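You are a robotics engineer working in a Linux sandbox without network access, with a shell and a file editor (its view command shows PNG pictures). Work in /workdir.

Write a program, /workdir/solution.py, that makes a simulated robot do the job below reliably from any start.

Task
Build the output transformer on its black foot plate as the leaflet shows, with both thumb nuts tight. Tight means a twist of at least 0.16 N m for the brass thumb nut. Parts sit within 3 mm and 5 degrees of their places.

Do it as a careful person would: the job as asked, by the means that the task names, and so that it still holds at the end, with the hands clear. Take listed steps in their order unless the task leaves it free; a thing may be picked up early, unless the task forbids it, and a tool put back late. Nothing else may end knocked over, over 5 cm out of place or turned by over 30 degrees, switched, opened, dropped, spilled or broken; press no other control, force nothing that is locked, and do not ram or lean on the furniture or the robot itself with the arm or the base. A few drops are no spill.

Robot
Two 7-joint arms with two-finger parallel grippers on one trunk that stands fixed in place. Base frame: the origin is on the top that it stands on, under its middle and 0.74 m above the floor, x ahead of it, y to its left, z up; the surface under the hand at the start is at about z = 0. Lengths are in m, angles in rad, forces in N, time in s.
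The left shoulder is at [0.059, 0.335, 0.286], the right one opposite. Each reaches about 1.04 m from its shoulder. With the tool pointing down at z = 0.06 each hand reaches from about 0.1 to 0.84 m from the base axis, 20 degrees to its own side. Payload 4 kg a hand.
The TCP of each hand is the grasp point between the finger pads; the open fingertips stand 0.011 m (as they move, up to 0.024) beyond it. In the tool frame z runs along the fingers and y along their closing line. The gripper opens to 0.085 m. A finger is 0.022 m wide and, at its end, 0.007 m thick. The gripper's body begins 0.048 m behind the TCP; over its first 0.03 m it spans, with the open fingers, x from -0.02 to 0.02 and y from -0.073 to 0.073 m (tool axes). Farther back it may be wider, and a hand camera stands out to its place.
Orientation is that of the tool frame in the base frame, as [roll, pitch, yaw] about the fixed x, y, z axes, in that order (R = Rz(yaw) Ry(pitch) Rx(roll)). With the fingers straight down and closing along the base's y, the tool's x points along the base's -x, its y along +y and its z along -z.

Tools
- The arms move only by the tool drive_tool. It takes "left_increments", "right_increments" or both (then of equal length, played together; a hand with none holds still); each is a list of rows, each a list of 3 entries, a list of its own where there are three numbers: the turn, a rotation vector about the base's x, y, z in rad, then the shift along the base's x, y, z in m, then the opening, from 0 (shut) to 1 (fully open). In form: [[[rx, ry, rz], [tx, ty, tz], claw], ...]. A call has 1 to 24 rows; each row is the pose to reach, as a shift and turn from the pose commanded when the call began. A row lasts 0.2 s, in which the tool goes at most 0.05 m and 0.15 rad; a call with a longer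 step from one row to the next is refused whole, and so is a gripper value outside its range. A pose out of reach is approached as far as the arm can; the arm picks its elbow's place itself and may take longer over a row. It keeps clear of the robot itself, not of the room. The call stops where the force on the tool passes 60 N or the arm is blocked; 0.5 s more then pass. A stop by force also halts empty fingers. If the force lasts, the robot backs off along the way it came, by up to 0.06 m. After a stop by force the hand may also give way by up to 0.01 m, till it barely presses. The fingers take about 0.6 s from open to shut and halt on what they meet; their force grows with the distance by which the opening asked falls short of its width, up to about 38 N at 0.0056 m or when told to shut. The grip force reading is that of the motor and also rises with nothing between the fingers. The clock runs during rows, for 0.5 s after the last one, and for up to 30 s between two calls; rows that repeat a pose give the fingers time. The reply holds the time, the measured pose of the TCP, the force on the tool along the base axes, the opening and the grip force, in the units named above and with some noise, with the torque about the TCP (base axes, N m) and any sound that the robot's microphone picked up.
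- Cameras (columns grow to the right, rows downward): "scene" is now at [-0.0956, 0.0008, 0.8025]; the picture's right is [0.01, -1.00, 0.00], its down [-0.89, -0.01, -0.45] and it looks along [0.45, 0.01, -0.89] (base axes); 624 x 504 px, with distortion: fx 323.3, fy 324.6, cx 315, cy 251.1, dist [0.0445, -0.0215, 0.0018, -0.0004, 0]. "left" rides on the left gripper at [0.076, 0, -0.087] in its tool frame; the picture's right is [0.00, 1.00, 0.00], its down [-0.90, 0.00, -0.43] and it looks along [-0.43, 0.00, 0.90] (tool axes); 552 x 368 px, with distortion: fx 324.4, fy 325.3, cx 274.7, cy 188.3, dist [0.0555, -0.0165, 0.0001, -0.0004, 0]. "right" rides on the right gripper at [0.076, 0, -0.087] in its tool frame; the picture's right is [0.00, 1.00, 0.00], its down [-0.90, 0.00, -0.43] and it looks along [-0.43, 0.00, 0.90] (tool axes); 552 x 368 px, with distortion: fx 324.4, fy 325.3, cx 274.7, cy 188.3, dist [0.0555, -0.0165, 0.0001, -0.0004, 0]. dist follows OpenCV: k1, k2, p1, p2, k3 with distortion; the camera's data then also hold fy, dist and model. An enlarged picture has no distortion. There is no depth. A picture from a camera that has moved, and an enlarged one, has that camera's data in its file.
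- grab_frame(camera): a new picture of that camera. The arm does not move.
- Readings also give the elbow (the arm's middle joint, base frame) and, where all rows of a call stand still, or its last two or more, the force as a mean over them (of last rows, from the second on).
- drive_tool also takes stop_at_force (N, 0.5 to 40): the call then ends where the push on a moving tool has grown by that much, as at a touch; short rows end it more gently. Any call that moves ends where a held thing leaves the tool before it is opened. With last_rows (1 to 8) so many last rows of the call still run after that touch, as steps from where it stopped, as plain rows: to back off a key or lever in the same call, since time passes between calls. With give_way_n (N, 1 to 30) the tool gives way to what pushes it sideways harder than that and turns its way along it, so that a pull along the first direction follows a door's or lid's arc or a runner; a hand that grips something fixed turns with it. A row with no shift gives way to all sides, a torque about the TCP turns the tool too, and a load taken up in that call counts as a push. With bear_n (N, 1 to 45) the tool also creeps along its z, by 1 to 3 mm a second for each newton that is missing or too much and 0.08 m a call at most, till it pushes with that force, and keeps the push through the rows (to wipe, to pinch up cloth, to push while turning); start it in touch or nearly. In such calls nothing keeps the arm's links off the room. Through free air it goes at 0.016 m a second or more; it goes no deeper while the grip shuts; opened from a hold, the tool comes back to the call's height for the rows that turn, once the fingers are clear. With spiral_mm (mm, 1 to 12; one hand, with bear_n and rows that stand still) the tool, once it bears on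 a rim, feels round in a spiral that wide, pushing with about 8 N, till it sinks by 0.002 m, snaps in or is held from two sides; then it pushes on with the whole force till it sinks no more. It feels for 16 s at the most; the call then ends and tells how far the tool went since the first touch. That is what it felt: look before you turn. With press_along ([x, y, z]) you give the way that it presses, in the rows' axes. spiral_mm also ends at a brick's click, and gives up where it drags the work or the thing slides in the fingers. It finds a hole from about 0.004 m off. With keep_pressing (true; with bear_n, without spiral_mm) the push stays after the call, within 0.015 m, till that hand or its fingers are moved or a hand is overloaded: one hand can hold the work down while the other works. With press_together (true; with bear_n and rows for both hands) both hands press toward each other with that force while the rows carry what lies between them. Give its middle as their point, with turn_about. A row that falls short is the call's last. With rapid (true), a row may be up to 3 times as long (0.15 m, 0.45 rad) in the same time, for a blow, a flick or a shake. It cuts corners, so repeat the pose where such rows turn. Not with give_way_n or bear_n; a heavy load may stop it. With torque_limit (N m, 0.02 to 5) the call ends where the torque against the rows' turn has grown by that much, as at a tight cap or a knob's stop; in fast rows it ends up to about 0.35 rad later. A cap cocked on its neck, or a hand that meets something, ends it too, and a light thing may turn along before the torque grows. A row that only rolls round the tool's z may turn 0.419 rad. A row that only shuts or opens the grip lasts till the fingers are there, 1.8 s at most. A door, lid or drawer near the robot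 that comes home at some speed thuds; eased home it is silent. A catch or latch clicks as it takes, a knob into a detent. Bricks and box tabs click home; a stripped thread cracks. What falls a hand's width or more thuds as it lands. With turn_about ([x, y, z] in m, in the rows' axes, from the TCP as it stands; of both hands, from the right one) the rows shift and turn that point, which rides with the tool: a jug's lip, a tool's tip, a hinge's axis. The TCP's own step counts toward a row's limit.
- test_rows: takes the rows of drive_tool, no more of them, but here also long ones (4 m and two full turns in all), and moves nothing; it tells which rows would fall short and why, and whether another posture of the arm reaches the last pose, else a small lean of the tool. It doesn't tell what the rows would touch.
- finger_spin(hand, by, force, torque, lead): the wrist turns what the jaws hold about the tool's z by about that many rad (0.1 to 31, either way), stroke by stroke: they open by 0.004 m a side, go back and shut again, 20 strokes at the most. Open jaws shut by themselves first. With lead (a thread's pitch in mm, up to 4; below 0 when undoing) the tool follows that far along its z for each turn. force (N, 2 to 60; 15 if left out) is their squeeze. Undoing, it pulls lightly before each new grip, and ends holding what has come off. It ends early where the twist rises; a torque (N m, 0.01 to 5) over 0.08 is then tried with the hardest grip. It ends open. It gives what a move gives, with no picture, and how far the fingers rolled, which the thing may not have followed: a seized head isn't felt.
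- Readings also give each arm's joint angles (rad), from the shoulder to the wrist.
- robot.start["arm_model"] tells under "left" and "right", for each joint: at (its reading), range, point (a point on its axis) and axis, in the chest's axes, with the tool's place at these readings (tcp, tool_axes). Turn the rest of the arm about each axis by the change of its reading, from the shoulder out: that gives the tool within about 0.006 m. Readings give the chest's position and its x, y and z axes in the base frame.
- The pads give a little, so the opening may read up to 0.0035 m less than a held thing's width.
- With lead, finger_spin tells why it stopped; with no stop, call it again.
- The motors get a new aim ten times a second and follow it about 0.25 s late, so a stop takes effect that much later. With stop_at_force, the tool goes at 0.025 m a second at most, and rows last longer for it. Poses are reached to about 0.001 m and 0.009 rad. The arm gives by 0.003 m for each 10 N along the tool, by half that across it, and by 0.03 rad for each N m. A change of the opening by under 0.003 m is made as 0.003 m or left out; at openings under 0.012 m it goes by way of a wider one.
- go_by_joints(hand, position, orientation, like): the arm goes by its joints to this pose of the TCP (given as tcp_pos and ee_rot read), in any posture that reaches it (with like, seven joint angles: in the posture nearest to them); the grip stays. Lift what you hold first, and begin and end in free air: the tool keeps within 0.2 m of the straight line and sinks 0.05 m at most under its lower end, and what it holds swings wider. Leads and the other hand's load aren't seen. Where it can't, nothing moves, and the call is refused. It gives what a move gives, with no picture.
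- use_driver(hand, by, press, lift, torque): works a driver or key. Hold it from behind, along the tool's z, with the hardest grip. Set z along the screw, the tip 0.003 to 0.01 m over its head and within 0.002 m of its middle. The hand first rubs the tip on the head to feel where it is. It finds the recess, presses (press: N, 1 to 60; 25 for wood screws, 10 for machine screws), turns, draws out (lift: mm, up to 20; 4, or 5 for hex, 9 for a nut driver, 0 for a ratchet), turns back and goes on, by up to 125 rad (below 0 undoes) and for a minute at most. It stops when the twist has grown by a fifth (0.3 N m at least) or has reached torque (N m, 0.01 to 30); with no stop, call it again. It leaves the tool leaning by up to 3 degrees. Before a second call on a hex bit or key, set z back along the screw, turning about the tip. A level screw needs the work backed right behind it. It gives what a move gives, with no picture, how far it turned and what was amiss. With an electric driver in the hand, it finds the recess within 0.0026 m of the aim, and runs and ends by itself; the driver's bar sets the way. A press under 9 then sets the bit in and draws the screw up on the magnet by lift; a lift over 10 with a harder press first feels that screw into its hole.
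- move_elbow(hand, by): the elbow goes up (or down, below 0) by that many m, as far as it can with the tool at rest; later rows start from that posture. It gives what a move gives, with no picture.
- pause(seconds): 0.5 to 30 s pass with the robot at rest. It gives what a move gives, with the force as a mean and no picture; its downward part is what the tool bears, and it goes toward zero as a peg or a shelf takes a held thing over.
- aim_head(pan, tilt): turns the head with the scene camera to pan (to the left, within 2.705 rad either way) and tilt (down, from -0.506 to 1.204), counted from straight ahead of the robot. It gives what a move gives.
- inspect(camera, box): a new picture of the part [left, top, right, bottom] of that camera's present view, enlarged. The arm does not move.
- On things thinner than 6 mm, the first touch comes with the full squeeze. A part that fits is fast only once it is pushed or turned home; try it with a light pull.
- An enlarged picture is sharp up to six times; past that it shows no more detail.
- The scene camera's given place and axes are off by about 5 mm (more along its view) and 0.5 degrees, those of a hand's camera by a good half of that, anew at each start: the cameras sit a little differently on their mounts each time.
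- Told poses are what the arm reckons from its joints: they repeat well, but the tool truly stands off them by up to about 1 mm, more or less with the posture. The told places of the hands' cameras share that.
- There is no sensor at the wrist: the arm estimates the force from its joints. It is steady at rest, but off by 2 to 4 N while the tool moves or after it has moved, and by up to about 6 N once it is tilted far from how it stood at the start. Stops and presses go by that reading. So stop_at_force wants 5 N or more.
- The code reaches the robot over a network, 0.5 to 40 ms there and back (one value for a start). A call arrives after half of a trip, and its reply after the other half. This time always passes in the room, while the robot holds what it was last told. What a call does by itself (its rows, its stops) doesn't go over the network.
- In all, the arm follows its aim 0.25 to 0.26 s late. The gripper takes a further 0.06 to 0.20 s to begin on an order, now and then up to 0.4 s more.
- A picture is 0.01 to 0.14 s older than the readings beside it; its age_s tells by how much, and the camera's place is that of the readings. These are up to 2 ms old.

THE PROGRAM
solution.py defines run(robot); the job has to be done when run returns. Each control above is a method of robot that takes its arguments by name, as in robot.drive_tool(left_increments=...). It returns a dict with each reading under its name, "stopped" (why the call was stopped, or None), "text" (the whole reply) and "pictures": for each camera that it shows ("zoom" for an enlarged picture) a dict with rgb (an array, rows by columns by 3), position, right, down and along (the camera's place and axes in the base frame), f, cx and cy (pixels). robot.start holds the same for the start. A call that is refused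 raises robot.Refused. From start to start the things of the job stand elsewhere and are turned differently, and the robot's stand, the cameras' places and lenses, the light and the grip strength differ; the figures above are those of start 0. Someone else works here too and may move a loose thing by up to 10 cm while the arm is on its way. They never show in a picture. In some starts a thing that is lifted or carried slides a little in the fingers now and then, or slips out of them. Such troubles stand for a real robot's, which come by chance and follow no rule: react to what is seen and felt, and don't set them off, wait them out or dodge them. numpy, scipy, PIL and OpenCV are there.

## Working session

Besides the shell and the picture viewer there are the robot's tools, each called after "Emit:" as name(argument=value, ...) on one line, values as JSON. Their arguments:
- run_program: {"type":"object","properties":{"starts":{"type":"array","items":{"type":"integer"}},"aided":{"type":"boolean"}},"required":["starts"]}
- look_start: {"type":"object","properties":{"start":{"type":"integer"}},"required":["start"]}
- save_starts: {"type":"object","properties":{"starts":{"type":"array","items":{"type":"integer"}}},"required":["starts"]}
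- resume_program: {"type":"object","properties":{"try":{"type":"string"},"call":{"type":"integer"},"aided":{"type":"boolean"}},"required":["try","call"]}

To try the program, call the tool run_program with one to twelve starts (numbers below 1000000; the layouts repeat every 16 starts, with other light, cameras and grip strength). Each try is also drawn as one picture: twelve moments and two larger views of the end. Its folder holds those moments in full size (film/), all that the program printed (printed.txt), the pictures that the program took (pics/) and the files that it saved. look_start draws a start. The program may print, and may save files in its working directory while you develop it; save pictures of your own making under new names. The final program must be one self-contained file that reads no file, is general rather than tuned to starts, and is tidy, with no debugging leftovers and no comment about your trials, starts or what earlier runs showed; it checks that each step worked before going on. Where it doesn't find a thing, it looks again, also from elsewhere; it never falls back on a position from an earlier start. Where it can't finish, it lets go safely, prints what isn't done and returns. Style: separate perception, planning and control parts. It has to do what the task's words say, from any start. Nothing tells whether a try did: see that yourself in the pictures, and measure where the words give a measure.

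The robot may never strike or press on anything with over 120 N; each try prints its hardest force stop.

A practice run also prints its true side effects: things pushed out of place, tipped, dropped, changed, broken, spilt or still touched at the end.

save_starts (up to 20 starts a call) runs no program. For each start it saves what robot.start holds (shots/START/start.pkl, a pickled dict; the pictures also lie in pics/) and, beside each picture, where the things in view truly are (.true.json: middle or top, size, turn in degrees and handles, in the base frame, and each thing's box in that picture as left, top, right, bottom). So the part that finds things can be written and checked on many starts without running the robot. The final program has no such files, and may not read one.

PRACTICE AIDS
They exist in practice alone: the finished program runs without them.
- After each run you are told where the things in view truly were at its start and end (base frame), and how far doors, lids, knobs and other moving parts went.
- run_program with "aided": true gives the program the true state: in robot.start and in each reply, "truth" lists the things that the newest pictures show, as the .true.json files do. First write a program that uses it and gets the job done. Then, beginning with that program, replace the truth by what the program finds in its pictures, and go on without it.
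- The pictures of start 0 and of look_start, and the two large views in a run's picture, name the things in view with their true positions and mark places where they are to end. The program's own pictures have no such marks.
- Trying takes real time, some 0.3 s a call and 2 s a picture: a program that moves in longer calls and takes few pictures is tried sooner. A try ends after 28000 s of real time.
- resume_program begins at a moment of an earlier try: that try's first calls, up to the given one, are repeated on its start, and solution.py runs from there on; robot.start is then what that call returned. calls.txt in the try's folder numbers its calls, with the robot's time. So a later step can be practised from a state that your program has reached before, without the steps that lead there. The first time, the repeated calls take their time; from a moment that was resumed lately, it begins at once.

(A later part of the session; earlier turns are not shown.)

```bash
cd /workdir && sed -n 201,400p src/45_planner.py && cat src/50_arm.py
```

```text
            tool = shifted(middle, R[:, 2] * (depth - depths[0]) + R[:, 0] * x)
            if part.kind.turned and bite(part, tool, width) < 2.6 * MM:
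                continue
            if not (self.hand_clear(tool, width, part) and self.hand_clear(tool, opening, part, extra=extra)):
                continue
            ready = backed_off(tool, READY)
            if (self.line_clear(tool, ready, opening, part) and self.line_clear(ready, aloft(ready, opening), opening, part)
                    and self.line_clear(tool, aloft(tool, width), width, part)):
                yield Grip(arm, tool, width, opening, cost + self.effort(arm, arm.joints, joints)), joints

    def placings(self, arm, joints, part, hold, width, goals, lean, most_drop=9):
        """The ways to put a part, held like that, at one of the goals; the best first."""
        options = []
        for T in (goal @ S for goal in goals for S in part.kind.symmetries):
            tool = T @ inverse(hold)
            guess = arm.chain.first_guess(tool) if tilt_of(tool) < lean else None
            if guess is not None:
                options.append((self.effort(arm, joints, guess) + 3 * tilt_of(tool) ** 2, T, tool))
        for cost, T, tool in sorted(options, key=lambda item: item[0])[:32]:
            high = aloft(tool, width, Thing(part.shape, hold))
            reached = self.posture(arm, high, tool)
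            if reached is None or arm.chain.slack(reached) < 0.08:
                continue
            for drop in np.arange(most_drop + 1) * MM:
                low = shifted(tool, EZ * drop)
                if self.hand_clear(low, width, part) and self.hand_clear(low, width + RELEASE, part):
                    if self.line_clear(low, high, width + RELEASE, part):
                        yield Placing(T, drop, cost + 30 * drop)
                    break

    def resting_places(self, part, as_it_is=False):
        """Poses on free, level spots in front of the arms, in which the part lies nearer to upright or as it is."""
        kind, world = part.kind, self.world
        wanted = max(0, kind.turns_left(part.T) - 1)
        rests = [part.T[:3, :3]] if as_it_is else [rest for rest, turns in kind.rests if turns == wanted]
        radius = max(np.linalg.norm(kind.shape.skin @ rest[:2].T, axis=1).max() for rest in rests)
        spots = grid(np.arange(0.12, 0.53, 0.01), np.arange(-0.3, 0.41, 0.01), [0.0])
        beyond = world.beyond_board(spots)
        spots[:, 2] = (beyond < 0) * BOARD_TOP * MM
        room = np.min([thing.shape.distance(apply(inverse(thing.T), spots + EZ * z)) - thing.margin
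                       for thing in world.things(part) if thing not in world.surfaces for z in (0.01, 0.06)], axis=0) - radius
        appeal = np.minimum(room, 0.06) - 0.1 * np.linalg.norm(spots[:, :2] - MIDFIELD, axis=1)
        usable = (room > 0.012) & (np.abs(beyond) > radius + 4 * MM)
        chosen = []
        for spot in spots[usable][np.argsort(-appeal[usable])]:
            if len(chosen) < 4 and all(norm(spot - other) > 0.08 for other in chosen):
                chosen.append(spot)
        spins = [0.0] if kind.turned and not as_it_is else np.arange(0, 2 * math.pi, math.pi / 4)
        return [lying(kind, rot(EZ * spin) @ rest, spot, spot[2]) for spot in chosen for rest in rests for spin in spins]

    def choose_drag(self, part, seat):
        """A way to draw a part that can't be gripped to where it can; or None."""
        touches = sorted(self.touches(part), key=lambda item: item[0])
        for goal in itertools.islice(self.drag_goals(part), 20):
            shift = goal[:3, 3] - part.T[:3, 3]
            drags = (Drag(arm, tool, goal) for _, arm, tool in touches
                     if self.posture(arm, tool, shifted(tool, shift), aloft(shifted(tool, shift), 0)) is not None
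                     and self.line_clear(tool, shifted(tool, shift), 0, part))
            drag = next(drags, None)
            with supposing(part, goal):
                if drag and self.choose_grip(part, seat):
                    return drag
        return None

    def touches(self, part):
        """Clear poses of the shut fingers on top of a part, each with its cost and its arm."""
        column = part.T[:3, 3] + np.arange(0, part.shape.reach, 0.5 * MM)[:, None] * EZ
        inside = np.min([solid.distance(apply(inverse(part.T), column)) for solid in part.shape.solids], axis=0) < 0
        top = column[np.flatnonzero(inside).max(initial=0)]
        leans = [np.zeros(3)] + [rot(EZ * a) @ EX * lean for lean in (0.3, 0.6) for a in np.arange(8) * math.pi / 4]
        for arm, lean, yaw in itertools.product(self.arms, leans, np.arange(8) * math.pi / 4):
            tool = backed_off(pose(top, rot(lean) @ tool_down(yaw)), fingertip(0))
            tool = shifted(tool, EZ * (top[2] - lowest_point(tool, 0, None)))
            joints = self.posture(arm, aloft(tool, 0), tool)
            if joints is not None and self.hand_clear(tool, 0, part) and self.line_clear(tool, aloft(tool, 0), 0, part):
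                yield self.effort(arm, arm.joints, joints) + 2 * norm(lean), arm, tool

    def drag_goals(self, part):
        """Level poses to which a part can slide without meeting anything or climbing the board; the best first."""
        world, R, goals = self.world, part.kind.squared(part.T[:3, :3]), []
        others = [thing for thing in world.things(part) if thing not in world.surfaces]
        from_board = world.beyond_board(apply(part.T, part.shape.skin)).min() < -1.5 * MM
        for bearing in heading(world.board.T) + np.arange(16) * math.pi / 8:
            for distance in np.arange(0.01, 0.2, 0.01):
                point = part.T[:3, 3] + rot(EZ * bearing) @ EX * distance
                T = lying(part.kind, R, point, world.ground(point))
                skin = apply(T, part.shape.skin)
                room = min(thing.shape.distance(apply(inverse(thing.T), skin)).min() - thing.margin for thing in others)
                beyond = world.beyond_board(skin)
                if room < min(0.0, distance / 4 - 8 * MM) or (beyond.min() < -1.5 * MM and not from_board):
                    break
                if distance > 0.025 and (beyond.min() > -1.5 * MM or beyond.max() < -3 * MM):
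                    goals.append((min(room, 0.03) - 0.2 * norm(point[:2] - MIDFIELD) - 0.1 * distance, T))
        chosen = []
        for _, T in sorted(goals, key=lambda item: -item[0]):
            if all(norm(T[:3, 3] - other[:3, 3]) > 0.025 for other in chosen):
                chosen.append(T)
        return iter(chosen)

    def route(self, arm, tool):
        """Postures that take the arm to a pose without touching anything, the last being the goal; or None."""
        start, goal = arm.joints, arm.chain.solve(tool)
        if goal is None:
            return None
        for rise, pull in ((0, 0), (0.04, 0), (0.1, 0.04), (0.2, 0.08)):
            for vias in ([(start + goal) / 2], [start, goal]) if rise else ([],):
                path = [start] + [self.raised(arm, q, rise, pull) for q in vias] + [goal]
                if all(q is not None for q in path) and all(self.sweep_clear(arm, a, b) for a, b in zip(path, path[1:])):
                    return path[1:]
        return self.detour(arm, start, goal)

    def detour(self, arm, start, goal):
        """A route through random postures, grown from both ends until these meet; or None."""
        trees = [[start]], [[goal]]
        for _ in range(150):
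            via = start + self.random.uniform(-0.1, 1.1) * (goal - start) + self.random.normal(*DETOUR)
            if arm.chain.slack(via) > 0 and self.pose_clear(arm, via, 0.012):
                paths = [min(tree, key=lambda path: sweep_length(path[-1], via)) + [via] for tree in trees]
                joined = [self.sweep_clear(arm, *path[-2:]) for path in paths]
                if all(joined):
                    return self.shortened(arm, paths[0] + paths[1][-2::-1])
                for tree, path in itertools.compress(zip(trees, paths), joined):
                    tree.append(path)
        return None

    def shortened(self, arm, path):
        """The postures of a clear path after the first, less those that can be skipped."""
        skip = next((k for k in range(len(path) - 1, 1, -1) if self.sweep_clear(arm, path[0], path[k])), 1)
        return path[1:] if len(path) < 3 else [path[skip]] + self.shortened(arm, path[skip:])

    @staticmethod
    def raised(arm, joints, rise, pull):
        tool = arm.chain.forward(joints)[0]
        inward = (arm.chain.shoulder - tool[:3, 3]) * [1, 1, 0]
        return arm.chain.solve(shifted(tool, EZ * rise + unit(inward) * np.clip(norm(inward) - 0.3, 0, pull)), joints)

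    def pose_clear(self, arm, joints, extra):
        tool = arm.chain.forward(joints)[0]
        return (lowest_point(tool, arm.opening, arm.load) > SWEEP_HEIGHT and self.links_clear(arm, joints)
                and self.hand_clear(tool, arm.opening, load=arm.load, extra=extra))

    def sweep_clear(self, arm, start, end):
        length = sweep_length(start, end)
        shares = np.linspace(0, 1, math.ceil(length / 0.02) + 1)[1:-1]
        return all(self.pose_clear(arm, start + s * (end - start), min(0.012, 0.15 * length * min(s, 1 - s) - 0.004))
                   for s in self.random.permutation(shares))

    def vantage(self, arm, point, distance, yaws, leans):
        """The handiest clear pose from which the arm's camera sees a point from that far; or None."""
        options = []
        for yaw, lean in itertools.product(yaws, leans):
            R = tool_down(yaw, lean)
            sight = arm.mount[:3, 3] + distance * unit([-0.35, 0, 1])
            tool = aloft(pose(point - R @ sight, R), arm.opening)
            joints = self.posture(arm, tool)
            if joints is not None:
                slant = angle_between(apply(tool, arm.mount[:3, 3]) - point, EZ)
                options.append((self.effort(arm, arm.joints, joints) + 0.5 * slant ** 2, tool))
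        return next((tool for _, tool in sorted(options, key=lambda item: item[0])
                     if self.hand_clear(tool, arm.opening, extra=0.015)), None)

    def aside(self, arm, tool, bearing, distance=0.045):
        """A clear pose a little to the side of this one, for a view from another angle."""
        way = rot(EZ * bearing) @ unit(tool[:3, 1] * [1, 1, 0])
        return self.towards(arm, tool, way * distance, (1, -1, 0.45, -0.45))

    def towards(self, arm, tool, shift, shares=(1, 0.75, 0.5, 0.25)):
        """The pose shifted by the first of the shares of a shift that leaves the hand clear and within reach."""
        poses = (shifted(tool, shift * share) for share in shares)
        return next((T for T in poses if self.posture(arm, T) is not None
                     and self.hand_clear(T, FULL_OPENING, load=arm.load, extra=0.01)), tool)


# ======================================================================================
# Control: the robot's arms and cameras
# ======================================================================================

ROW_TIME, MOST_ROWS = 0.2, 24
LONGEST_SWING = np.array([1.1, 1.5, 1.5, 1.5, 1.5, 1.5, 2.6])


class Setback(Exception):
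    """Something went wrong that another attempt may put right."""


class Link:
    """The robot and its latest readings."""

    def __init__(self, robot):
        self.robot, self.readings = robot, robot.start

    def call(self, name, **arguments):
        try:
            reply = getattr(self.robot, name)(**arguments)
        except self.robot.Refused as refusal:
            raise Setback(f"{name} was refused: {refusal}") from refusal
        if "left_tcp_pos" in reply:
            self.readings = reply
        return reply

    def enlarge(self, camera, wide, points, margin):
        """A picture of that part of a camera's wide view which holds the points."""
        pixels = wide.project(points)
        middle = (pixels.min(axis=0) + pixels.max(axis=0)) / 2
        extent = np.ptp(pixels, axis=0) + 2 * margin * wide.scale(points.mean(axis=0))
        half = np.clip((extent / wide.size).max(), 1 / 6, 1) * wide.size / 2
        middle = np.clip(middle, half, wide.size - half)
        box = np.round(np.r_[middle - half, middle + half]).astype(int).tolist()
        return self.call("inspect", camera=camera, box=box)["pictures"]["zoom"]


class Arm:
    """One arm with its hand and camera."""

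    def __init__(self, link, side):
        self.link, self.side = link, side
        start = link.robot.start
        self.chain = Chain(start["arm_model"][side], pose(start["chest position"], np.array(start["chest axes"]).T))
        self.correction, self.offset = np.eye(4), np.zeros(3)  # of its camera on the mount, and of its told positions
        self.wide = View(start["pictures"][side])
        self.mount = inverse(self.tool) @ self.wide.camera
        self.claw, self.load, self.load_width, self.parked = 1.0, None, 0.0, False
        self.parking = np.array([0.1 * self.chain.axes[0, 2], -0.2, 0, 1.45, 0, 1.2, 0])
        tool, points, _ = self.chain.forward(self.parking)
        self.parked_points = np.vstack([np.linspace(a, b, 6) for a, b in
                                        itertools.pairwise([points[1], points[3], points[5], tool[:3, 3]])])

    def reading(self, name):
        return self.link.readings[f"{self.side}_{name}"]

    @property
    def tool(self):
        return pose(self.reading("tcp_pos") + self.offset, Rotation.from_euler("xyz", self.reading("ee_rot")).as_matrix())

    @property
    def joints(self):
        return np.array(self.reading("joint angles"))

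    @property
    def opening(self):
        return self.reading("grip_width")

    @property
    def lost_load(self):
        return self.load is not None and self.opening < self.load_width - 5 * MM

    def drive(self, steps, **options):
        """Play steps (shift and turn from where the call begins); returns why it stopped, if it did."""
        rows = [[step[3:].tolist(), step[:3].tolist(), self.claw] for step in steps]
        self.parked = False
        return self.link.call("drive_tool", **{f"{self.side}_increments": rows}, **options)["stopped"]

    def glide(self, target, speed=0.16, **options):
        """Go in a straight line, easing in and out; returns why it stopped short, if it did."""
        step = difference(target, self.tool)
        count = max(1, math.ceil(max(norm(step[:3]) / speed, norm(step[3:]) / 0.4) / ROW_TIME))
        paces = np.ones(count) if options or count < 3 else np.r_[0.5, np.ones(count - 1), 0.5]
        shares, count = np.r_[0, np.cumsum(paces)] / paces.sum(), len(paces)
        for first in range(0, count, MOST_ROWS):
            stopped = self.drive([step * (s - shares[first]) for s in shares[first + 1:first + 1 + MOST_ROWS]], **options)
            if stopped:
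                return stopped
        return None

    def move(self, target, speed=0.16):
        """Glide through free air."""
        for _ in range(2):
            stopped = self.glide(target, speed)
            if stopped:
                raise Setback(f"the {self.side} arm stopped short: {stopped}")
            if norm(difference(target, self.tool)[:3]) < 4 * MM:
                return
        raise Setback(f"the {self.side} arm doesn't reach its goal")

    def swing_to(self, joints, tool=None, halvings=2):
        """Go by the joints, in stages where the way is long or is refused in one go."""
        T = self.chain.forward(joints)[0] if tool is None else shifted(tool, -self.offset)
        self.parked = False
        if (np.abs(joints - self.joints) < LONGEST_SWING).all():
            try:
                stopped = self.link.call("go_by_joints", hand=self.side, position=T[:3, 3].tolist(), like=joints.tolist(),
                                         orientation=Rotation.from_matrix(T[:3, :3]).as_euler("xyz").tolist())["stopped"]
            except Setback:
                if not halvings:
                    raise
                halvings -= 1
            else:
                if stopped:
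                    raise Setback(f"the {self.side} arm stopped short: {stopped}")
                return
        self.swing_to((self.joints + joints) / 2, None, halvings)
        self.swing_to(joints, tool, halvings)

    def set_jaws(self, opening):
        self.claw = min(1.0, opening / FULL_OPENING)
        self.drive([np.zeros(6)])

    def look(self, points, margin, blockers):
        """An enlarged view of the points, with the fingers among what may hide them."""
        tool = self.tool
        self.wide.camera = tool @ self.mount @ self.correction
        picture = self.link.enlarge(self.side, self.wide, np.atleast_2d(points), margin)
        view = View(picture, self.correction, [*blockers, (fingers(max(0.0, self.opening - PAD_GIVE)), tool)])
        view.camera = shifted(view.camera, self.offset)
        return view
```

```bash
cd /workdir && cat src/55_pilot.py
```

```text
# ======================================================================================
# Control: getting about and looking around
# ======================================================================================

class Pilot:
    """Takes the hands about the bench, one at a time, without touching anything."""

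    def __init__(self, robot):
        self.link = Link(robot)
        self.arms = [Arm(self.link, side) for side in ("left", "right")]
        self.world = World([arm.chain.shoulder for arm in self.arms])
        self.planner = Planner(self.world, self.arms)

    def unfold(self):
        for arm in self.arms:
            arm.move(shifted(arm.tool, [-0.04, 0, max(0.0, 0.38 - arm.tool[2, 3])]))
        self.park_both()

    def rise(self, arm):
        high = aloft(arm.tool, arm.opening, arm.load)
        if high[2, 3] > arm.tool[2, 3] + 2 * MM:
            arm.move(high)

    def park(self, arm):
        if not arm.parked:
            self.rise(arm)
            joints = np.r_[arm.parking[:6], np.clip(arm.joints[6], -2.8, 2.8)]
            if arm.tool[2, 3] < 0.3:
                raised = self.planner.raised(arm, arm.joints, 0.32 - arm.tool[2, 3], 0.1)
                if raised is not None and not self.planner.sweep_clear(arm, arm.joints, joints):
                    arm.swing_to(raised)
            arm.swing_to(joints)
            arm.parked = True

    def park_both(self):
        for arm in self.arms:
            self.park(arm)

    def travel(self, arm, tool):
        """Take the tool to a pose at travelling height, with the other arm out of the way."""
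        self.park(self.arms[1 - self.arms.index(arm)])
        self.rise(arm)
        path = self.planner.route(arm, tool)
        if path is None and not arm.parked:
            self.park(arm)
            path = self.planner.route(arm, tool)
        if path is None:
            raise Setback("there is no clear way")
        for joints in path[:-1]:
            arm.swing_to(joints)
        arm.swing_to(path[-1], tool)

    def approach(self, arm, tool):
        """Take the tool to a pose: straight if that is near, else by way of the travelling height."""
        step = difference(tool, arm.tool)
        if (norm(step[:3]) > 0.16 or norm(step[3:]) > 0.12 or abs(arm.joints[2]) > 0.3
                or not self.planner.line_clear(pose(arm.tool[:3, 3], tool[:3, :3]), tool, arm.opening, load=arm.load)):
            self.travel(arm, aloft(tool, arm.opening, arm.load))
        if norm(difference(tool, arm.tool)[:3]) > 2.5 * MM:
            arm.move(tool)

    def go_to_see(self, point, distance):
        """Bring a hand's camera over a point, with the jaws open; returns that arm, or None if neither can."""
        for arm in sorted(self.arms, key=lambda arm: norm(arm.chain.shoulder - point)):
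            tool = self.planner.vantage(arm, point, distance, np.arange(0, 6.2, math.pi / 6), (-0.5, -0.25, 0, 0.25, 0.5))
            if tool is not None and self.planner.route(arm, tool) is not None:
                self.travel(arm, tool)
                arm.set_jaws(FULL_OPENING)
                return arm
        return None

    def look(self, arm, points, margin, besides=None):
        """A hand camera's view of the points, in which everything known but one thing counts as in the way."""
        load = [(arm.load.shape, arm.tool @ arm.load.T)] if arm.load else []
        return arm.look(points, margin, self.world.blockers(besides) + load)

    def look_from_both_sides(self, arm, tool, groups, margin, besides):
        """Views of groups of points on the foot plate, from either side of a tool's line of approach."""
        views = []
        for k, points in enumerate(groups):
            points = apply(self.world.foot.T, points)
            for side in SIDES[::1 - 2 * k]:
                sight = tool[:3, :3] @ unit([-0.22, 0.24 * side, 1])
                eye, middle = apply(tool, arm.mount[:3, 3]), points.mean(axis=0)
                self.approach(arm, self.planner.towards(arm, tool, middle + sight * (eye[2] - middle[2]) / sight[2] - eye))
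                views.append(self.look(arm, points, margin, besides))
        return views


QUICK_SEARCH, LAST_SEARCH = ((0, SURE), (1, 0.82)), ((2, LIKELY),)  # thoroughness and least merit


class Scout:
    """Finds the bench and the parts on it, with the head's camera and with those of the hands."""

    def __init__(self, pilot):
        self.pilot, self.link, self.world = pilot, pilot.link, pilot.world
        self.correction, self.decoys = np.eye(4), []

    def head_view(self):
        return View(self.link.call("grab_frame", camera="scene")["pictures"]["scene"], self.correction)

    def find_bench(self):
        """Find the kit board, the leaflets and the foot plate, and learn how each camera truly sits."""
        world = self.world
        for pan, tilt in ((0.1, 1.1), (0.5, 1.05), (-0.3, 1.05), (0.1, 0.9), (0.3, 1.2)):
            self.link.call("aim_head", pan=pan, tilt=tilt)
            board = find_board(self.head_view())
            if board is None:
                continue
            self.link.call("aim_head", pan=0.5 * math.atan2(board[1, 3], 0.4), tilt=min(tilt + 0.05, 1.2))
            wide = self.furnish(board)
            close = self.link.enlarge("scene", wide, apply(board @ FOOT_POCKET, FOOT.corners), 0.03)
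            foot = find_foot(View(close, self.correction), board @ FOOT_POCKET, 0.025)
            if foot is not None and world.leaflets:
                break
        else:
            raise Setback("the kit board with its foot plate and leaflet isn't seen")
        world.foot = Thing(FOOT, on_table(foot.T))
        world.built.append(world.foot)
        left, right = (self.calibrate_hand(arm) for arm in self.pilot.arms)
        world.foot.T = nudged(left, difference(right, left) / 2)
        for arm, T in zip(self.pilot.arms, (left, right)):
            arm.offset = difference(world.foot.T, T)[:3]
        self.pilot.park_both()
        self.furnish(world.foot.T @ inverse(FOOT_POCKET))

    def align_head(self, views, board, finest):
        """Set the head's camera right by views of the board, given its place."""
        shift = board @ inverse(refine(BOARD, board, views, BENCH, 5 * finest, finest).T)
        for view in views:
            view.camera = shift @ view.camera
        self.correction = inverse(views[0].told) @ views[0].camera

    def furnish(self, board):
        """Note the board's place and that of the furniture round it; returns the head's view."""
        wide = self.head_view()
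        self.align_head([wide], board, 3 * MM)
        self.world.furnish(board, find_leaflets(wide, board) or [leaflet.T for leaflet in self.world.leaflets])
        return wide

    def calibrate_hand(self, arm):
        """Learn how a hand's camera truly sits; returns the foot plate's pose as that arm reckons it."""
        foot, sightings = self.world.foot, []
        middle = apply(foot.T, EZ * 0.05)
        outward = math.atan2(*(middle - arm.chain.shoulder)[1::-1])
        for yaw, lean, distance in ((1.1, 0, 0.3), (2.0, 0.25, 0.26), (3.1, -0.2, 0.28), (4.2, 0.1, 0.25), (5.1, -0.1, 0.3),
                                    (3.7, 0, 0.32), (2.6, 0, 0.24), (1.5, -0.15, 0.28)):
            tool = self.pilot.planner.vantage(arm, middle, distance, outward + yaw + np.array([0, -0.3, 0.3]), [lean])
            if tool is not None and len(sightings) < 5:
                self.pilot.travel(arm, tool)
                view = self.pilot.look(arm, apply(foot.T, FOOT.corners), 0.008, foot)
                fit = find_foot(view, foot.T, 0.02)
                if fit is not None:
                    sightings.append((view, fit))
        if len(sightings) < 3:
            raise Setback(f"the {arm.side} camera doesn't make out the foot plate")
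        arm.correction, T = calibrate(sightings)
        for view, _ in sightings:
            view.camera = view.told @ arm.correction
        arm.correction, foot.T = calibrate([(view, refine(FOOT, T, [view], BENCH, 1.5 * MM, 0.5 * MM))
                                            for view, _ in sightings])
        return foot.T

    def from_head(self, tiles):
        """Enlarged views of tiles of the bench, each with its windows, taken with both arms drawn back."""
        self.pilot.park_both()
        wide = self.head_view()
        views = [View(self.link.enlarge("scene", wide, tile.corners, 0.05), self.correction) for tile in tiles]
        self.align_head(views, self.world.board.T, 1.2 * MM)
        return [(view, tile.split(3, 2)) for view, tile in zip(views, tiles)]

    def from_hand(self, tile):
        """The same of one tile, from whichever hand can get over it."""
        arm = self.pilot.go_to_see(tile.middle, 0.38)
        return [(self.pilot.look(arm, quarter.corners, 0.05), quarter.split(2, 2)) for quarter in tile.split(2, 2)] if arm else []

    def sight(self, arm, part, earlier, may_be_hidden=False):
        """Look at a loose part and correct its pose; returns the views that agree on where it is now, if any."""
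        view = self.pilot.look(arm, apply(part.T, part.shape.corners), 0.012 if earlier else 0.02, part)
        if may_be_hidden and share_shown(part.shape, part.T, view) < 0.4:
            return [*earlier, view]
        fit = follow(part.kind, part.T, [view], self.world)
        if fit is None or (fit.merit < LIKELY and not (earlier and norm(fit.T[:3, 3] - part.T[:3, 3]) < 4 * MM)):
            return []
        both = follow(part.kind, fit.T, [view, *earlier], self.world, 0.004, 0) if earlier else None
        if both is not None and both.quality > fit.quality - 0.15:
            part.T = both.T
            return [view, *earlier]
        part.T = fit.T
        return [view]

    def pin_down(self, part):
        """Measure a loose part's pose from two sides; if it isn't there, it is forgotten. Returns whether it is."""
        arm, views, part.doubtful = self.pilot.go_to_see(part.T[:3, 3], 0.24), [], False
        if arm is None:
            return True
        for tool in [self.pilot.planner.aside(arm, arm.tool, 2.5 * k) for k in range(5)]:
            self.pilot.approach(arm, tool)
            views = self.sight(arm, part, views) or views
            if len(views) > 1:
                return True
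        self.forget(part)
        return False

    def forget(self, part):
        self.world.loose.remove(part)
        self.world.lost_at.append(part.T[:3, 3])
        self.decoys.append(part)

    def pick(self, sights, stages, decoys):
        """Pick parts out of views in stages of thoroughness, and take a close look at the doubtful ones."""
        for thoroughness, least in stages:
            pick_out(sights, self.world, thoroughness, least, decoys)
            for part in [part for part in self.world.loose if part.doubtful]:
                self.pin_down(part)

    def search_stack(self):
        """Look from several sides for missing parts that lie on what is built, or lean against it."""
        world, bulk = self.world, apply(self.world.foot.T, grid(SIDES, SIDES, (0, 1)) * [0.11, 0.08, 0.13])
        arm, views = self.pilot.go_to_see(bulk.mean(axis=0), 0.3), []
        if arm is None:
            return
        for tool in [self.pilot.planner.aside(arm, arm.tool, 2.1 * k, 0.08) for k in range(3)]:
            self.pilot.approach(arm, tool)
            views.append(self.pilot.look(arm, bulk, 0.0))
        for kind in world.missing():
            fit = find_on_stack(kind, views, world)
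            if fit is not None:
                world.loose.append(Part(kind, fit.T))

    def search(self, wanted, likeliest):
        """Search ever more widely and thoroughly, from some likeliest points outward, for as long as wanted() holds."""
        world = self.world
        tiles, stack = Patch(world.board.T @ pose([0, -0.075, 0]), (0.45, 0.345)).split(3, 3), Patch(world.foot.T, (0.1, 0.1))
        sights = self.from_head(tiles)
        forget_moved([view for view, _ in sights], world)
        self.pick(sights, QUICK_SEARCH, self.decoys)
        for patch in sorted([stack, *tiles], key=lambda patch: min(patch.distance(point) for point in likeliest)):
            if wanted() and patch is stack:
                self.search_stack()
            elif wanted():
                close = self.from_hand(patch)
                self.pick(close, QUICK_SEARCH, [])
                sights += close
        if wanted():
            self.pick(sights, LAST_SEARCH, self.decoys)
        world.lost_at.clear()

    def find_all(self):
        """Look for every part; what the head doesn't see is likeliest to lie behind an arm."""
        self.search(self.world.missing, [base.T[:3, 3] * [3, 1.4, 0] for base in self.world.bases])

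    def find(self, kind, point):
        """The loose part of a kind that lies nearest to a point. Whatever has gone missing is looked for first."""
        def parts():
            return [part for part in self.world.loose if part.kind is kind]

        if self.world.lost_at:
            self.search(self.world.missing, self.world.lost_at)
        elif not parts():
            self.search(lambda: not parts(), [point])
        if not parts():
            raise Setback(f"no {kind.name} is seen")
        return min(parts(), key=lambda part: len(part.failed_grips) + norm(part.T[:3, 3] - point))
```

```bash
cd /workdir && cat src/60_builder.py
```

```text
# ======================================================================================
# Control: handling one part
# ======================================================================================

TOUCH = 7  # N
SHALLOW_BITE = 3.8 * MM  # with less than this, the fingertips are set down on the surface before they close


@contextlib.contextmanager
def shunning(part, grip):
    """After a setback the part is looked at anew, and another grip is preferred."""
    try:
        yield
    except Setback:
        part.doubtful = True
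        part.failed_grips.append(grip)
        raise


class Handler:
    """Takes parts up, keeps track of how they sit in the hand, and puts them down."""

    def __init__(self, pilot, scout):
        self.pilot, self.scout, self.planner, self.world = pilot, scout, pilot.planner, pilot.world

    def take(self, part, seat):
        """Close in on a part, looking at it on the way, and lift it; returns the arm that holds it."""
        views, arm, misses = [], None, 0
        for _ in range(8):
            grip = None if part.doubtful else self.planner.choose_grip(part, seat, arm if views else None)
            if grip is None:
                if not self.scout.pin_down(part):
                    raise Setback(f"the {part.kind.name} isn't where it was seen")
                grip, views = self.planner.choose_grip(part, seat), []
            if grip is None:
                self.drag(part, seat)
                continue
            views, arm, planned = views if grip.arm is arm else [], grip.arm, part.T
            near = bool(views)
            with shunning(part, grip):
                self.get_ready(grip, near, misses)
                views = self.scout.sight(arm, part, views[:2], may_be_hidden=near)
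                tool = part.T @ inverse(planned) @ grip.tool
                if (near and len(views) > 1 and norm(difference(part.T, planned) * [1, 1, 1, 0.04, 0.04, 0.04]) < 4 * MM
                        and self.planner.hand_clear(tool, grip.opening, part, extra=-0.5 * MM)
                        and self.planner.hand_clear(shifted(tool, EZ * 0.4 * MM), grip.width, part, extra=-0.5 * MM)):
                    self.grasp(arm, part, tool, grip)
                    return arm
            misses += not views
            if misses == 2:
                self.scout.forget(part)
                raise Setback(f"the {part.kind.name} isn't where it was seen")
        part.doubtful = True
        raise Setback(f"the {part.kind.name} can't be pinned down")

    def drag(self, part, seat):
        """Press the shut fingers on a part that can't be gripped, and draw it to where it can."""
        drag = self.planner.choose_drag(part, seat)
        if drag is None:
            raise Setback(f"there is no way to grip the {part.kind.name}")
        arm, shift = drag.arm, (drag.goal[:3, 3] - part.T[:3, 3]) * [1, 1, 0]
        self.pilot.travel(arm, aloft(drag.tool, 0))
        arm.set_jaws(0)
        part.doubtful = True
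        arm.move(shifted(drag.tool, EZ * 0.015), 0.08)
        if arm.glide(shifted(drag.tool, EZ * -0.012), 0.012, stop_at_force=TOUCH):
            arm.drive([np.r_[shift * share, 0, 0, 0] for share in np.linspace(0, 1, MOST_ROWS)],
                      bear_n=TOUCH + 3, press_along=[0, 0, -1])
            part.T = drag.goal
        arm.glide(shifted(arm.tool, EZ * 0.02), 0.05)
        self.pilot.rise(arm)

    def get_ready(self, grip, near, misses):
        """Bring the hand to where it looks at a part: just behind the grip, or else higher up and to one side."""
        arm, ready = grip.arm, backed_off(grip.tool, READY)
        if near:
            if not self.planner.hand_clear(ready, arm.opening):
                arm.set_jaws(grip.opening)
            self.pilot.approach(arm, ready)
        else:
            self.pilot.travel(arm, self.planner.aside(arm, aloft(ready, FULL_OPENING), math.pi * misses))
            arm.set_jaws(FULL_OPENING)

    def grasp(self, arm, part, tool, grip):
        kind, ready = part.kind, arm.tool
        arm.claw = grip.opening / FULL_OPENING
        arm.move(backed_off(tool, 0.03), 0.08)
        if arm.glide(tool, 0.025, stop_at_force=TOUCH + 2) and norm(difference(tool, arm.tool)[:3]) > 2 * MM:
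            arm.glide(ready)
            raise Setback(f"the fingers met something over the {kind.name}")
        if not kind.turned and bite(part, tool, grip.width) < SHALLOW_BITE:
            arm.set_jaws(grip.width + 4 * MM)
            arm.glide(backed_off(tool, -5 * MM), 0.005, stop_at_force=TOUCH)
        arm.set_jaws(0)
        if not -4 * MM < arm.opening - grip.width < 2 * MM:
            arm.set_jaws(max(grip.opening, arm.opening + RELEASE))
            arm.glide(ready)
            raise Setback(f"the jaws didn't close on the {kind.name}")
        self.world.loose.remove(part)
        part.T = inverse(arm.tool) @ part.T
        part.T[1, 3] = 0
        arm.load, arm.load_width, part.failed_grips = part, grip.width, []
        arm.move(shifted(arm.tool, EZ * 0.02), 0.05)
        self.pilot.rise(arm)
        self.check_load(arm)

    def check_load(self, arm):
        """Measure how the held part sits in the hand."""
        part = arm.load
        if arm.lost_load:
            raise Setback(f"the {part.kind.name} has slipped out")
        view = arm.look(apply(arm.tool @ part.T, part.shape.corners), 0.008, self.world.blockers())
        fit = find_in_hand(part.kind, part.T, [view.relative_to(arm.tool)])
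        if fit.quality < 0.45:
            raise Setback(f"the {part.kind.name} isn't seen in the hand")
        part.T = part.kind.nearest(fit.T, part.T)

    def let_go(self, arm):
        part, arm.load = arm.load, None
        part.T = arm.tool @ part.T
        arm.set_jaws(arm.load_width + RELEASE)
        arm.move(shifted(arm.tool, EZ * 0.02), 0.05)
        self.pilot.rise(arm)

    def lay_down(self, arm, seat):
        """Put the held part on a free spot, as near to upright as the grip allows."""
        part = arm.load
        placing = self.planner.way_station(arm, seat)
        if placing is None:
            raise Setback(f"there is no place to lay the {part.kind.name} down")
        self.pilot.approach(arm, shifted(placing.T, EZ * 0.04) @ inverse(part.T))
        low = shifted(placing.T, EZ * (placing.drop - 0.5 * MM)) @ inverse(part.T)
        if not arm.glide(shifted(low, EZ * 0.008), 0.025, stop_at_force=TOUCH):
            arm.glide(low, 0.01, stop_at_force=TOUCH)
        self.world.loose.append(part)
        self.let_go(arm)
        part.T = placing.T


# ======================================================================================
# Control: building the transformer
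# ======================================================================================

ROUNDS = 12       # the most for one step
HOVER = 2.5 * MM  # over the guide's top, where the aim is checked for the last time
STAGE = 2.5 * MM  # the way down between two checks of the aim

PIN_UNDER_NUT = 8 * MM  # from the tops of the terminal pins to that of a seated nut
NUT_PLAY = 0.6 * MM  # left under each nut until both are down; one nut alone would tip the clamp
FIRST_TURNS = 3
STROKE = 2.7  # rad in one go; longer turns bring the wrist to its limit, and then the elbow swings far out
RUNNING_SQUEEZE, HARDEST_SQUEEZE = 20, 60
RUNNING_TORQUE = 0.25
TIGHT_TORQUE = 0.45  # N m as the arm estimates it, which may be up to 0.2 more than the true twist
LEAST_SLIP = 0.28    # N m: where the fingers slip on a nut at less, that proves nothing
LOST_LEAD = 0.8 * MM  # a nut that sinks this much less than the fingers' turns would make it has withstood them


class Fastening:
    """A thumb nut on its stud, and the hand that turns it. Its gap over the seat is felt with the shut fingers."""

    def __init__(self, pilot, arm, step, seat):
        self.pilot, self.arm, self.step, self.nut = pilot, arm, step, arm.load
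        self.foot = pilot.world.foot
        self.seat_on_foot = inverse(self.foot.T) @ seat
        self.rotation = swing(arm.tool[:3, 2], -EZ) @ arm.tool[:3, :3]
        self.seated_top, self.gap, self.tight = None, None, False

    @property
    def seat(self):
        return self.foot.T @ self.seat_on_foot

    def over(self, point, height, opening):
        """The tool's pose with the fingertips at that height over a point."""
        return pose([*point[:2], height + fingertip(opening)], self.rotation)

    def touch_down(self, point, start, lowest):
        """The height at which the shut fingers meet something over a point."""
        arm, above = self.arm, self.over(point, start, 0)
        self.pilot.approach(arm, above)
        if arm.claw:
            arm.set_jaws(0)
        arm.glide(self.over(point, lowest, 0), 0.006, stop_at_force=TOUCH)
        height = arm.tool[2, 3] - fingertip(0)
        arm.move(shifted(arm.tool, EZ * 0.008), 0.05)
        return height

    def measure(self):
        """Feel how far the nut stands over its seat; the pins of the terminal board give the measure."""
        top = self.seat[2, 3] + NUT.shape.high[2]
        felt = self.touch_down(self.seat[:3, 3], top + 0.006 + (0.008 if self.gap is None else self.gap), top - 0.004)
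        if self.seated_top is None:
            pin = apply(self.foot.T, EX * math.copysign(PINS_X[1] * MM, self.step.seat[0, 3]))
            self.seated_top = self.touch_down(pin, felt + 0.008, top - PIN_UNDER_NUT - 0.005) + PIN_UNDER_NUT
        self.gap = felt - self.seated_top
        self.nut.T = shifted(self.seat, EZ * self.gap)
        print("   gap", round(self.gap * 1000, 2), round((self.seated_top - top) * 1000, 2))

    def spin(self, turns, squeeze, torque):
        """Turn the nut that is between the fingers; returns why that stopped early, if it did, and the turns made."""
        arm, strokes, rolled = self.arm, math.ceil(2 * math.pi * turns / STROKE), 0.0
        arm.load, arm.claw = None, (NUT.size[1] + 2 * RELEASE) / FULL_OPENING
        for stroke in range(strokes):
            if stroke:
                arm.move(pose(arm.tool[:3, 3], self.rotation))
            reply = self.pilot.link.call("finger_spin", hand=arm.side, by=2 * math.pi * turns / strokes, force=squeeze,
                                         torque=torque, lead=PITCH / MM)
            rolled += reply["fingers rolled"]
            if reply["stopped"]:
                break
        self.follow_drift()
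        arm.move(shifted(arm.tool, EZ * 0.018), 0.05)
        print("   spun", round(turns, 1), reply["stopped"], rolled)
        self.measure()
        return reply["stopped"] or "", rolled / (2 * math.pi)

    def follow_drift(self):
        """The fingers centre on the nut, so they show whether the work has slid on the bench."""
        drift = (self.arm.tool - self.seat)[:3, 3] * [1, 1, 0]
        if norm(drift) > 2.5 * MM:
            for thing in self.pilot.world.built:
                thing.T = shifted(thing.T, drift)

    def turn(self, turns, squeeze, torque):
        """Put the fingers round the nut and turn it."""
        arm, width = self.arm, NUT.size[1]
        tool = self.over(self.seat[:3, 3], self.seated_top + self.gap - NUT.shape.high[2] - SPIN_DEPTHS[0], width)
        self.pilot.approach(arm, shifted(tool, EZ * 0.014))
        arm.set_jaws(width + 2 * RELEASE)
        if arm.glide(tool, 0.02, stop_at_force=TOUCH + 2):
            raise Setback("the fingers met something over the thumb nut")
        return self.spin(turns, squeeze, torque)

    def tighten(self):
        """Turn the nut till it withstands the torque or the hardest grip; returns how far it still sank."""
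        before = self.gap
        stopped, turns = self.turn(2, HARDEST_SQUEEZE, TIGHT_TORQUE)
        slip = re.search(r"about ([\d.]+) N m", stopped)
        self.tight = ("torque asked" in stopped or (slip is not None and float(slip[1]) > LEAST_SLIP)
                      or turns * PITCH - (before - self.gap) > LOST_LEAD)
        return before - self.gap


class Builder:
    """Goes through the steps of the leaflet, going on from what is seen and felt after each setback."""

    def __init__(self, pilot, scout):
        self.pilot, self.scout, self.planner, self.world = pilot, scout, pilot.planner, pilot.world
        self.handler = Handler(pilot, scout)
        self.done, self.fastenings = set(), []
        self.tries, self.finished = 0, False

    def holder(self):
        return next((arm for arm in self.pilot.arms if arm.load), None)

    def build(self):
        rounds = collections.Counter()
        while not self.finished:
            step = next((step for step in STEPS if step not in self.done), None)
            rounds[step] += 1
            if rounds[step] > ROUNDS:
                raise Setback("too many attempts have failed")
            try:
                self.advance(step) if step else self.fasten()
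            except Setback as setback:
                print(f"Setback: {setback}")
                self.recover()

    def recover(self):
        """Draw the hands up, and give a part up as lost if it is no longer between the fingers."""
        for arm in self.pilot.arms:
            if arm.lost_load:
                arm.load = None
                self.world.lost_at.append(arm.tool[:3, 3])
            if not arm.parked:
                arm.glide(aloft(arm.tool, arm.opening, arm.load), 0.05)

    def advance(self, step):
        """Take a step's part, unless it is held already, and build it in or lay it down for a better grip."""
        arm = self.holder()
        reference, seat = self.reference(step)
        seat = reference.T @ seat
        if arm is None:
            part = self.scout.find(step.kind, seat[:3, 3])
            if step.kind is not NUT and step.admits(seat, part.T):
                self.world.loose.remove(part)
                return self.count_as_built(step, part)
            self.tries = 0
            arm = self.handler.take(part, seat)
        self.tries += 1
        if self.tries > 3 or not self.build_in(arm, step, feel=self.tries > 1):
            self.handler.lay_down(arm, seat)

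    def count_as_built(self, step, part):
        part.margin = 0.0
        self.world.built.append(part)
        self.done.add(step)

    def reference(self, step):
        """The thing by which a step's part is aimed, and the part's seat relative to it."""
        if step.kind in (WASHER, RED_COIL, YELLOW_COIL):
            return self.world.built[1], inverse(STEPS[0].seat) @ step.seat
        return self.world.foot, step.seat

    def build_in(self, arm, step, feel):
        """Aim the held part at its place, put it there and check it; False if the grip doesn't allow that."""
        part = arm.load
        reference, seat = self.reference(step)
        joints = arm.chain.rolled(arm.joints, -STROKE / 2) if part.kind is NUT else arm.joints
        placing = next(self.planner.placings(arm, joints, part, part.T, arm.load_width, [reference.T @ seat], part.kind.lean), None)
        if placing is None or not self.can_spin(part):
            return False
        seat = inverse(reference.T) @ placing.T
        high = aloft(placing.T @ inverse(part.T), arm.opening, part)
        views = self.pilot.look_from_both_sides(arm, high, step.landmarks, 0.012, reference)
        fit = find_known(reference.shape, reference.T, views)
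        if fit.quality < 0.4:
            raise Setback(f"the place for the {part.kind.name} isn't seen")
        seat = fit.T @ seat
        self.aim(arm, shifted(seat, EZ * (step.travel + HOVER)))
        if not self.can_spin(part):
            return False
        if step.kind is NUT:
            self.start_nut(arm, step, seat)
        else:
            self.slide_home(arm, step, shifted(seat, EZ * (placing.drop or -1.0 * MM)), feel)
            self.handler.let_go(arm)
            self.check_seat(arm, step, part, seat)
        self.count_as_built(step, part)
        return True

    @staticmethod
    def can_spin(part):
        """A held nut has to lie on the tool's axis, about which it will be turned, and near the fingertips."""
        return part.kind is not NUT or (abs(part.T[0, 3]) < 1.5 * MM and part.T[2, 2] < -math.cos(0.07)
                                        and fingertip(NUT.size[1]) - part.T[2, 3] < SPIN_DEPTHS[0] + 2.5 * MM)

    def aim(self, arm, entry):
        """Bring the held part to a pose in stages, measuring each time how it sits in the hand."""
        part, holds = arm.load, []
        self.handler.check_load(arm)
        arm.move(aloft(entry @ inverse(part.T), arm.opening, part))
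        arm.move(shifted(entry, EZ * 3 * STAGE) @ inverse(part.T))
        for k, gain in ((2, 1.0), (1, 0.8), (0, 0.6)):
            self.handler.check_load(arm)
            holds = [T for T in holds if norm(difference(T, part.T)[:3]) < 0.7 * MM] + [part.T]
            part.T = nudged(part.T, np.mean([difference(T, part.T) for T in holds], axis=0))
            gain = gain if len(holds) > 1 else 1.0
            step_down = difference(shifted(entry, EZ * k * STAGE) @ inverse(part.T), arm.tool)
            if arm.drive([step_down * [gain, gain, 1, gain, gain, gain]]):
                raise Setback(f"the {part.kind.name} was stopped over its place")
            print("   aim error", difference(shifted(entry, EZ * k * STAGE), arm.tool @ part.T) * 1000)

    def slide_home(self, arm, step, home, feel):
        """Lower the aimed part, slowly on to its guide; feel round for the way in if asked to."""
        part = arm.load
        home = home @ inverse(part.T)
        entered = shifted(home, EZ * max(0.0, arm.tool[2, 3] - home[2, 3] - HOVER - 0.006))
        arm.glide(entered, 0.008, stop_at_force=TOUCH)
        if feel and step.travel and arm.tool[2, 3] > entered[2, 3] + 2 * MM and not arm.lost_load:
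            arm.drive([np.zeros(6)] * 2, bear_n=TOUCH, spiral_mm=2, press_along=[0, 0, -1])
            if norm(arm.tool[:2, 3] - home[:2, 3]) > 3 * MM:
                raise Setback(f"the {part.kind.name} has slid off its guide")
            home[:2, 3] = arm.tool[:2, 3]
        if home[2, 3] + 0.5 * MM < arm.tool[2, 3] < entered[2, 3] + 2 * MM:
            arm.glide(home, 0.02, stop_at_force=TOUCH + 5 * feel)
        if arm.lost_load or arm.tool[2, 3] > home[2, 3] + 3.6 * MM:
            raise Setback(f"the {part.kind.name} doesn't go home")

    def check_seat(self, arm, step, part, seat):
        """See that a part lies where it should; if it is seen elsewhere, it counts as loose again."""
        arm.set_jaws(FULL_OPENING)
        part.T = seat
        views = self.pilot.look_from_both_sides(arm, arm.tool, step.landmarks, 0.012, part)
        fit = find_known(part.shape, seat, views)
        print("   seated", part.kind.name, round(fit.quality, 2), difference(fit.T, part.T) * 1000)
        if merit(part.kind, fit, views[0]) < SURE or not step.travel:
            other = find_near_seat(part.kind, seat, views)
            fit = other if other is not None and other.quality > fit.quality + 0.08 else fit
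        if fit.quality < 0.3:
            self.world.lost_at.append(seat[:3, 3])
            raise Setback(f"the {part.kind.name} isn't seen in its place")
        if not step.admits(seat, fit.T):
            part.T = fit.T
            self.world.loose.append(part)
            raise Setback(f"the {part.kind.name} doesn't sit right")
        if step.kind is CORE:
            part.T = fit.T

    def start_nut(self, arm, step, seat):
        """Set the aimed nut on its stud and give it its first turns."""
        arm.glide(shifted(seat, EZ * 0.003) @ inverse(arm.load.T), 0.005, stop_at_force=5)
        if arm.lost_load:
            raise Setback("the thumb nut has slipped out")
        fastening = Fastening(self.pilot, arm, step, seat)
        print("   touch", (arm.tool @ arm.load.T - seat)[:3, 3] * 1000)
        fastening.spin(FIRST_TURNS, RUNNING_SQUEEZE, RUNNING_TORQUE)
        if fastening.gap < -2.5 * MM:
            raise Setback("the thumb nut hasn't stayed on its stud")
        self.fastenings.append(fastening)

    def check_nut(self, fastening):
        if fastening.gap < -2.5 * MM:
            self.fastenings.remove(fastening)
            self.world.built.remove(fastening.nut)
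            self.done.remove(fastening.step)
            raise Setback("a thumb nut has come off its stud")

    def fasten(self):
        """Run both nuts down, then tighten them by turns until neither gives any more."""
        for fastening in self.fastenings[::-1]:
            for _ in range(5):
                if fastening.gap < NUT_PLAY + 0.6 * MM:
                    break
                fastening.turn(min(FIRST_TURNS, (fastening.gap - NUT_PLAY) / PITCH), RUNNING_SQUEEZE, RUNNING_TORQUE)
                self.check_nut(fastening)
            else:
                raise Setback("a thumb nut doesn't run down")
        for fastening in itertools.islice(itertools.cycle(self.fastenings), 8):
            both_were_tight = all(each.tight for each in self.fastenings)
            if fastening.tighten() < PITCH / 2 and fastening.tight and both_were_tight:
                break
        else:
            raise Setback("the thumb nuts don't get tight")
        if any(abs(fastening.gap) > 2.5 * MM for fastening in self.fastenings):
            raise Setback("a thumb nut is tight but not down")
        self.finished = True

    def stand_down(self):
        """Put down whatever is still held and draw both arms back."""
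        self.recover()
        arm = self.holder()
        if arm is not None:
            self.handler.lay_down(arm, self.world.foot.T)
        self.pilot.park_both()

    def undone(self):
        names = [step.kind.name for step in STEPS if step not in self.done]
        return (f"not built in: {', '.join(names)}; " if names else "") + "the thumb nuts aren't known to be tight"


def run(robot):
    pilot = Pilot(robot)
    scout = Scout(pilot)
    builder = Builder(pilot, scout)
    try:
        pilot.unfold()
        scout.find_bench()
        scout.find_all()
        builder.build()
        print("The transformer is built and both thumb nuts are tight.")
    except Exception as trouble:
        print(f"Not finished ({trouble}): {builder.undone()}.")
    try:
        builder.stand_down()
    except Exception as trouble:
        print(f"The hands couldn't be drawn clear ({trouble}).")
```

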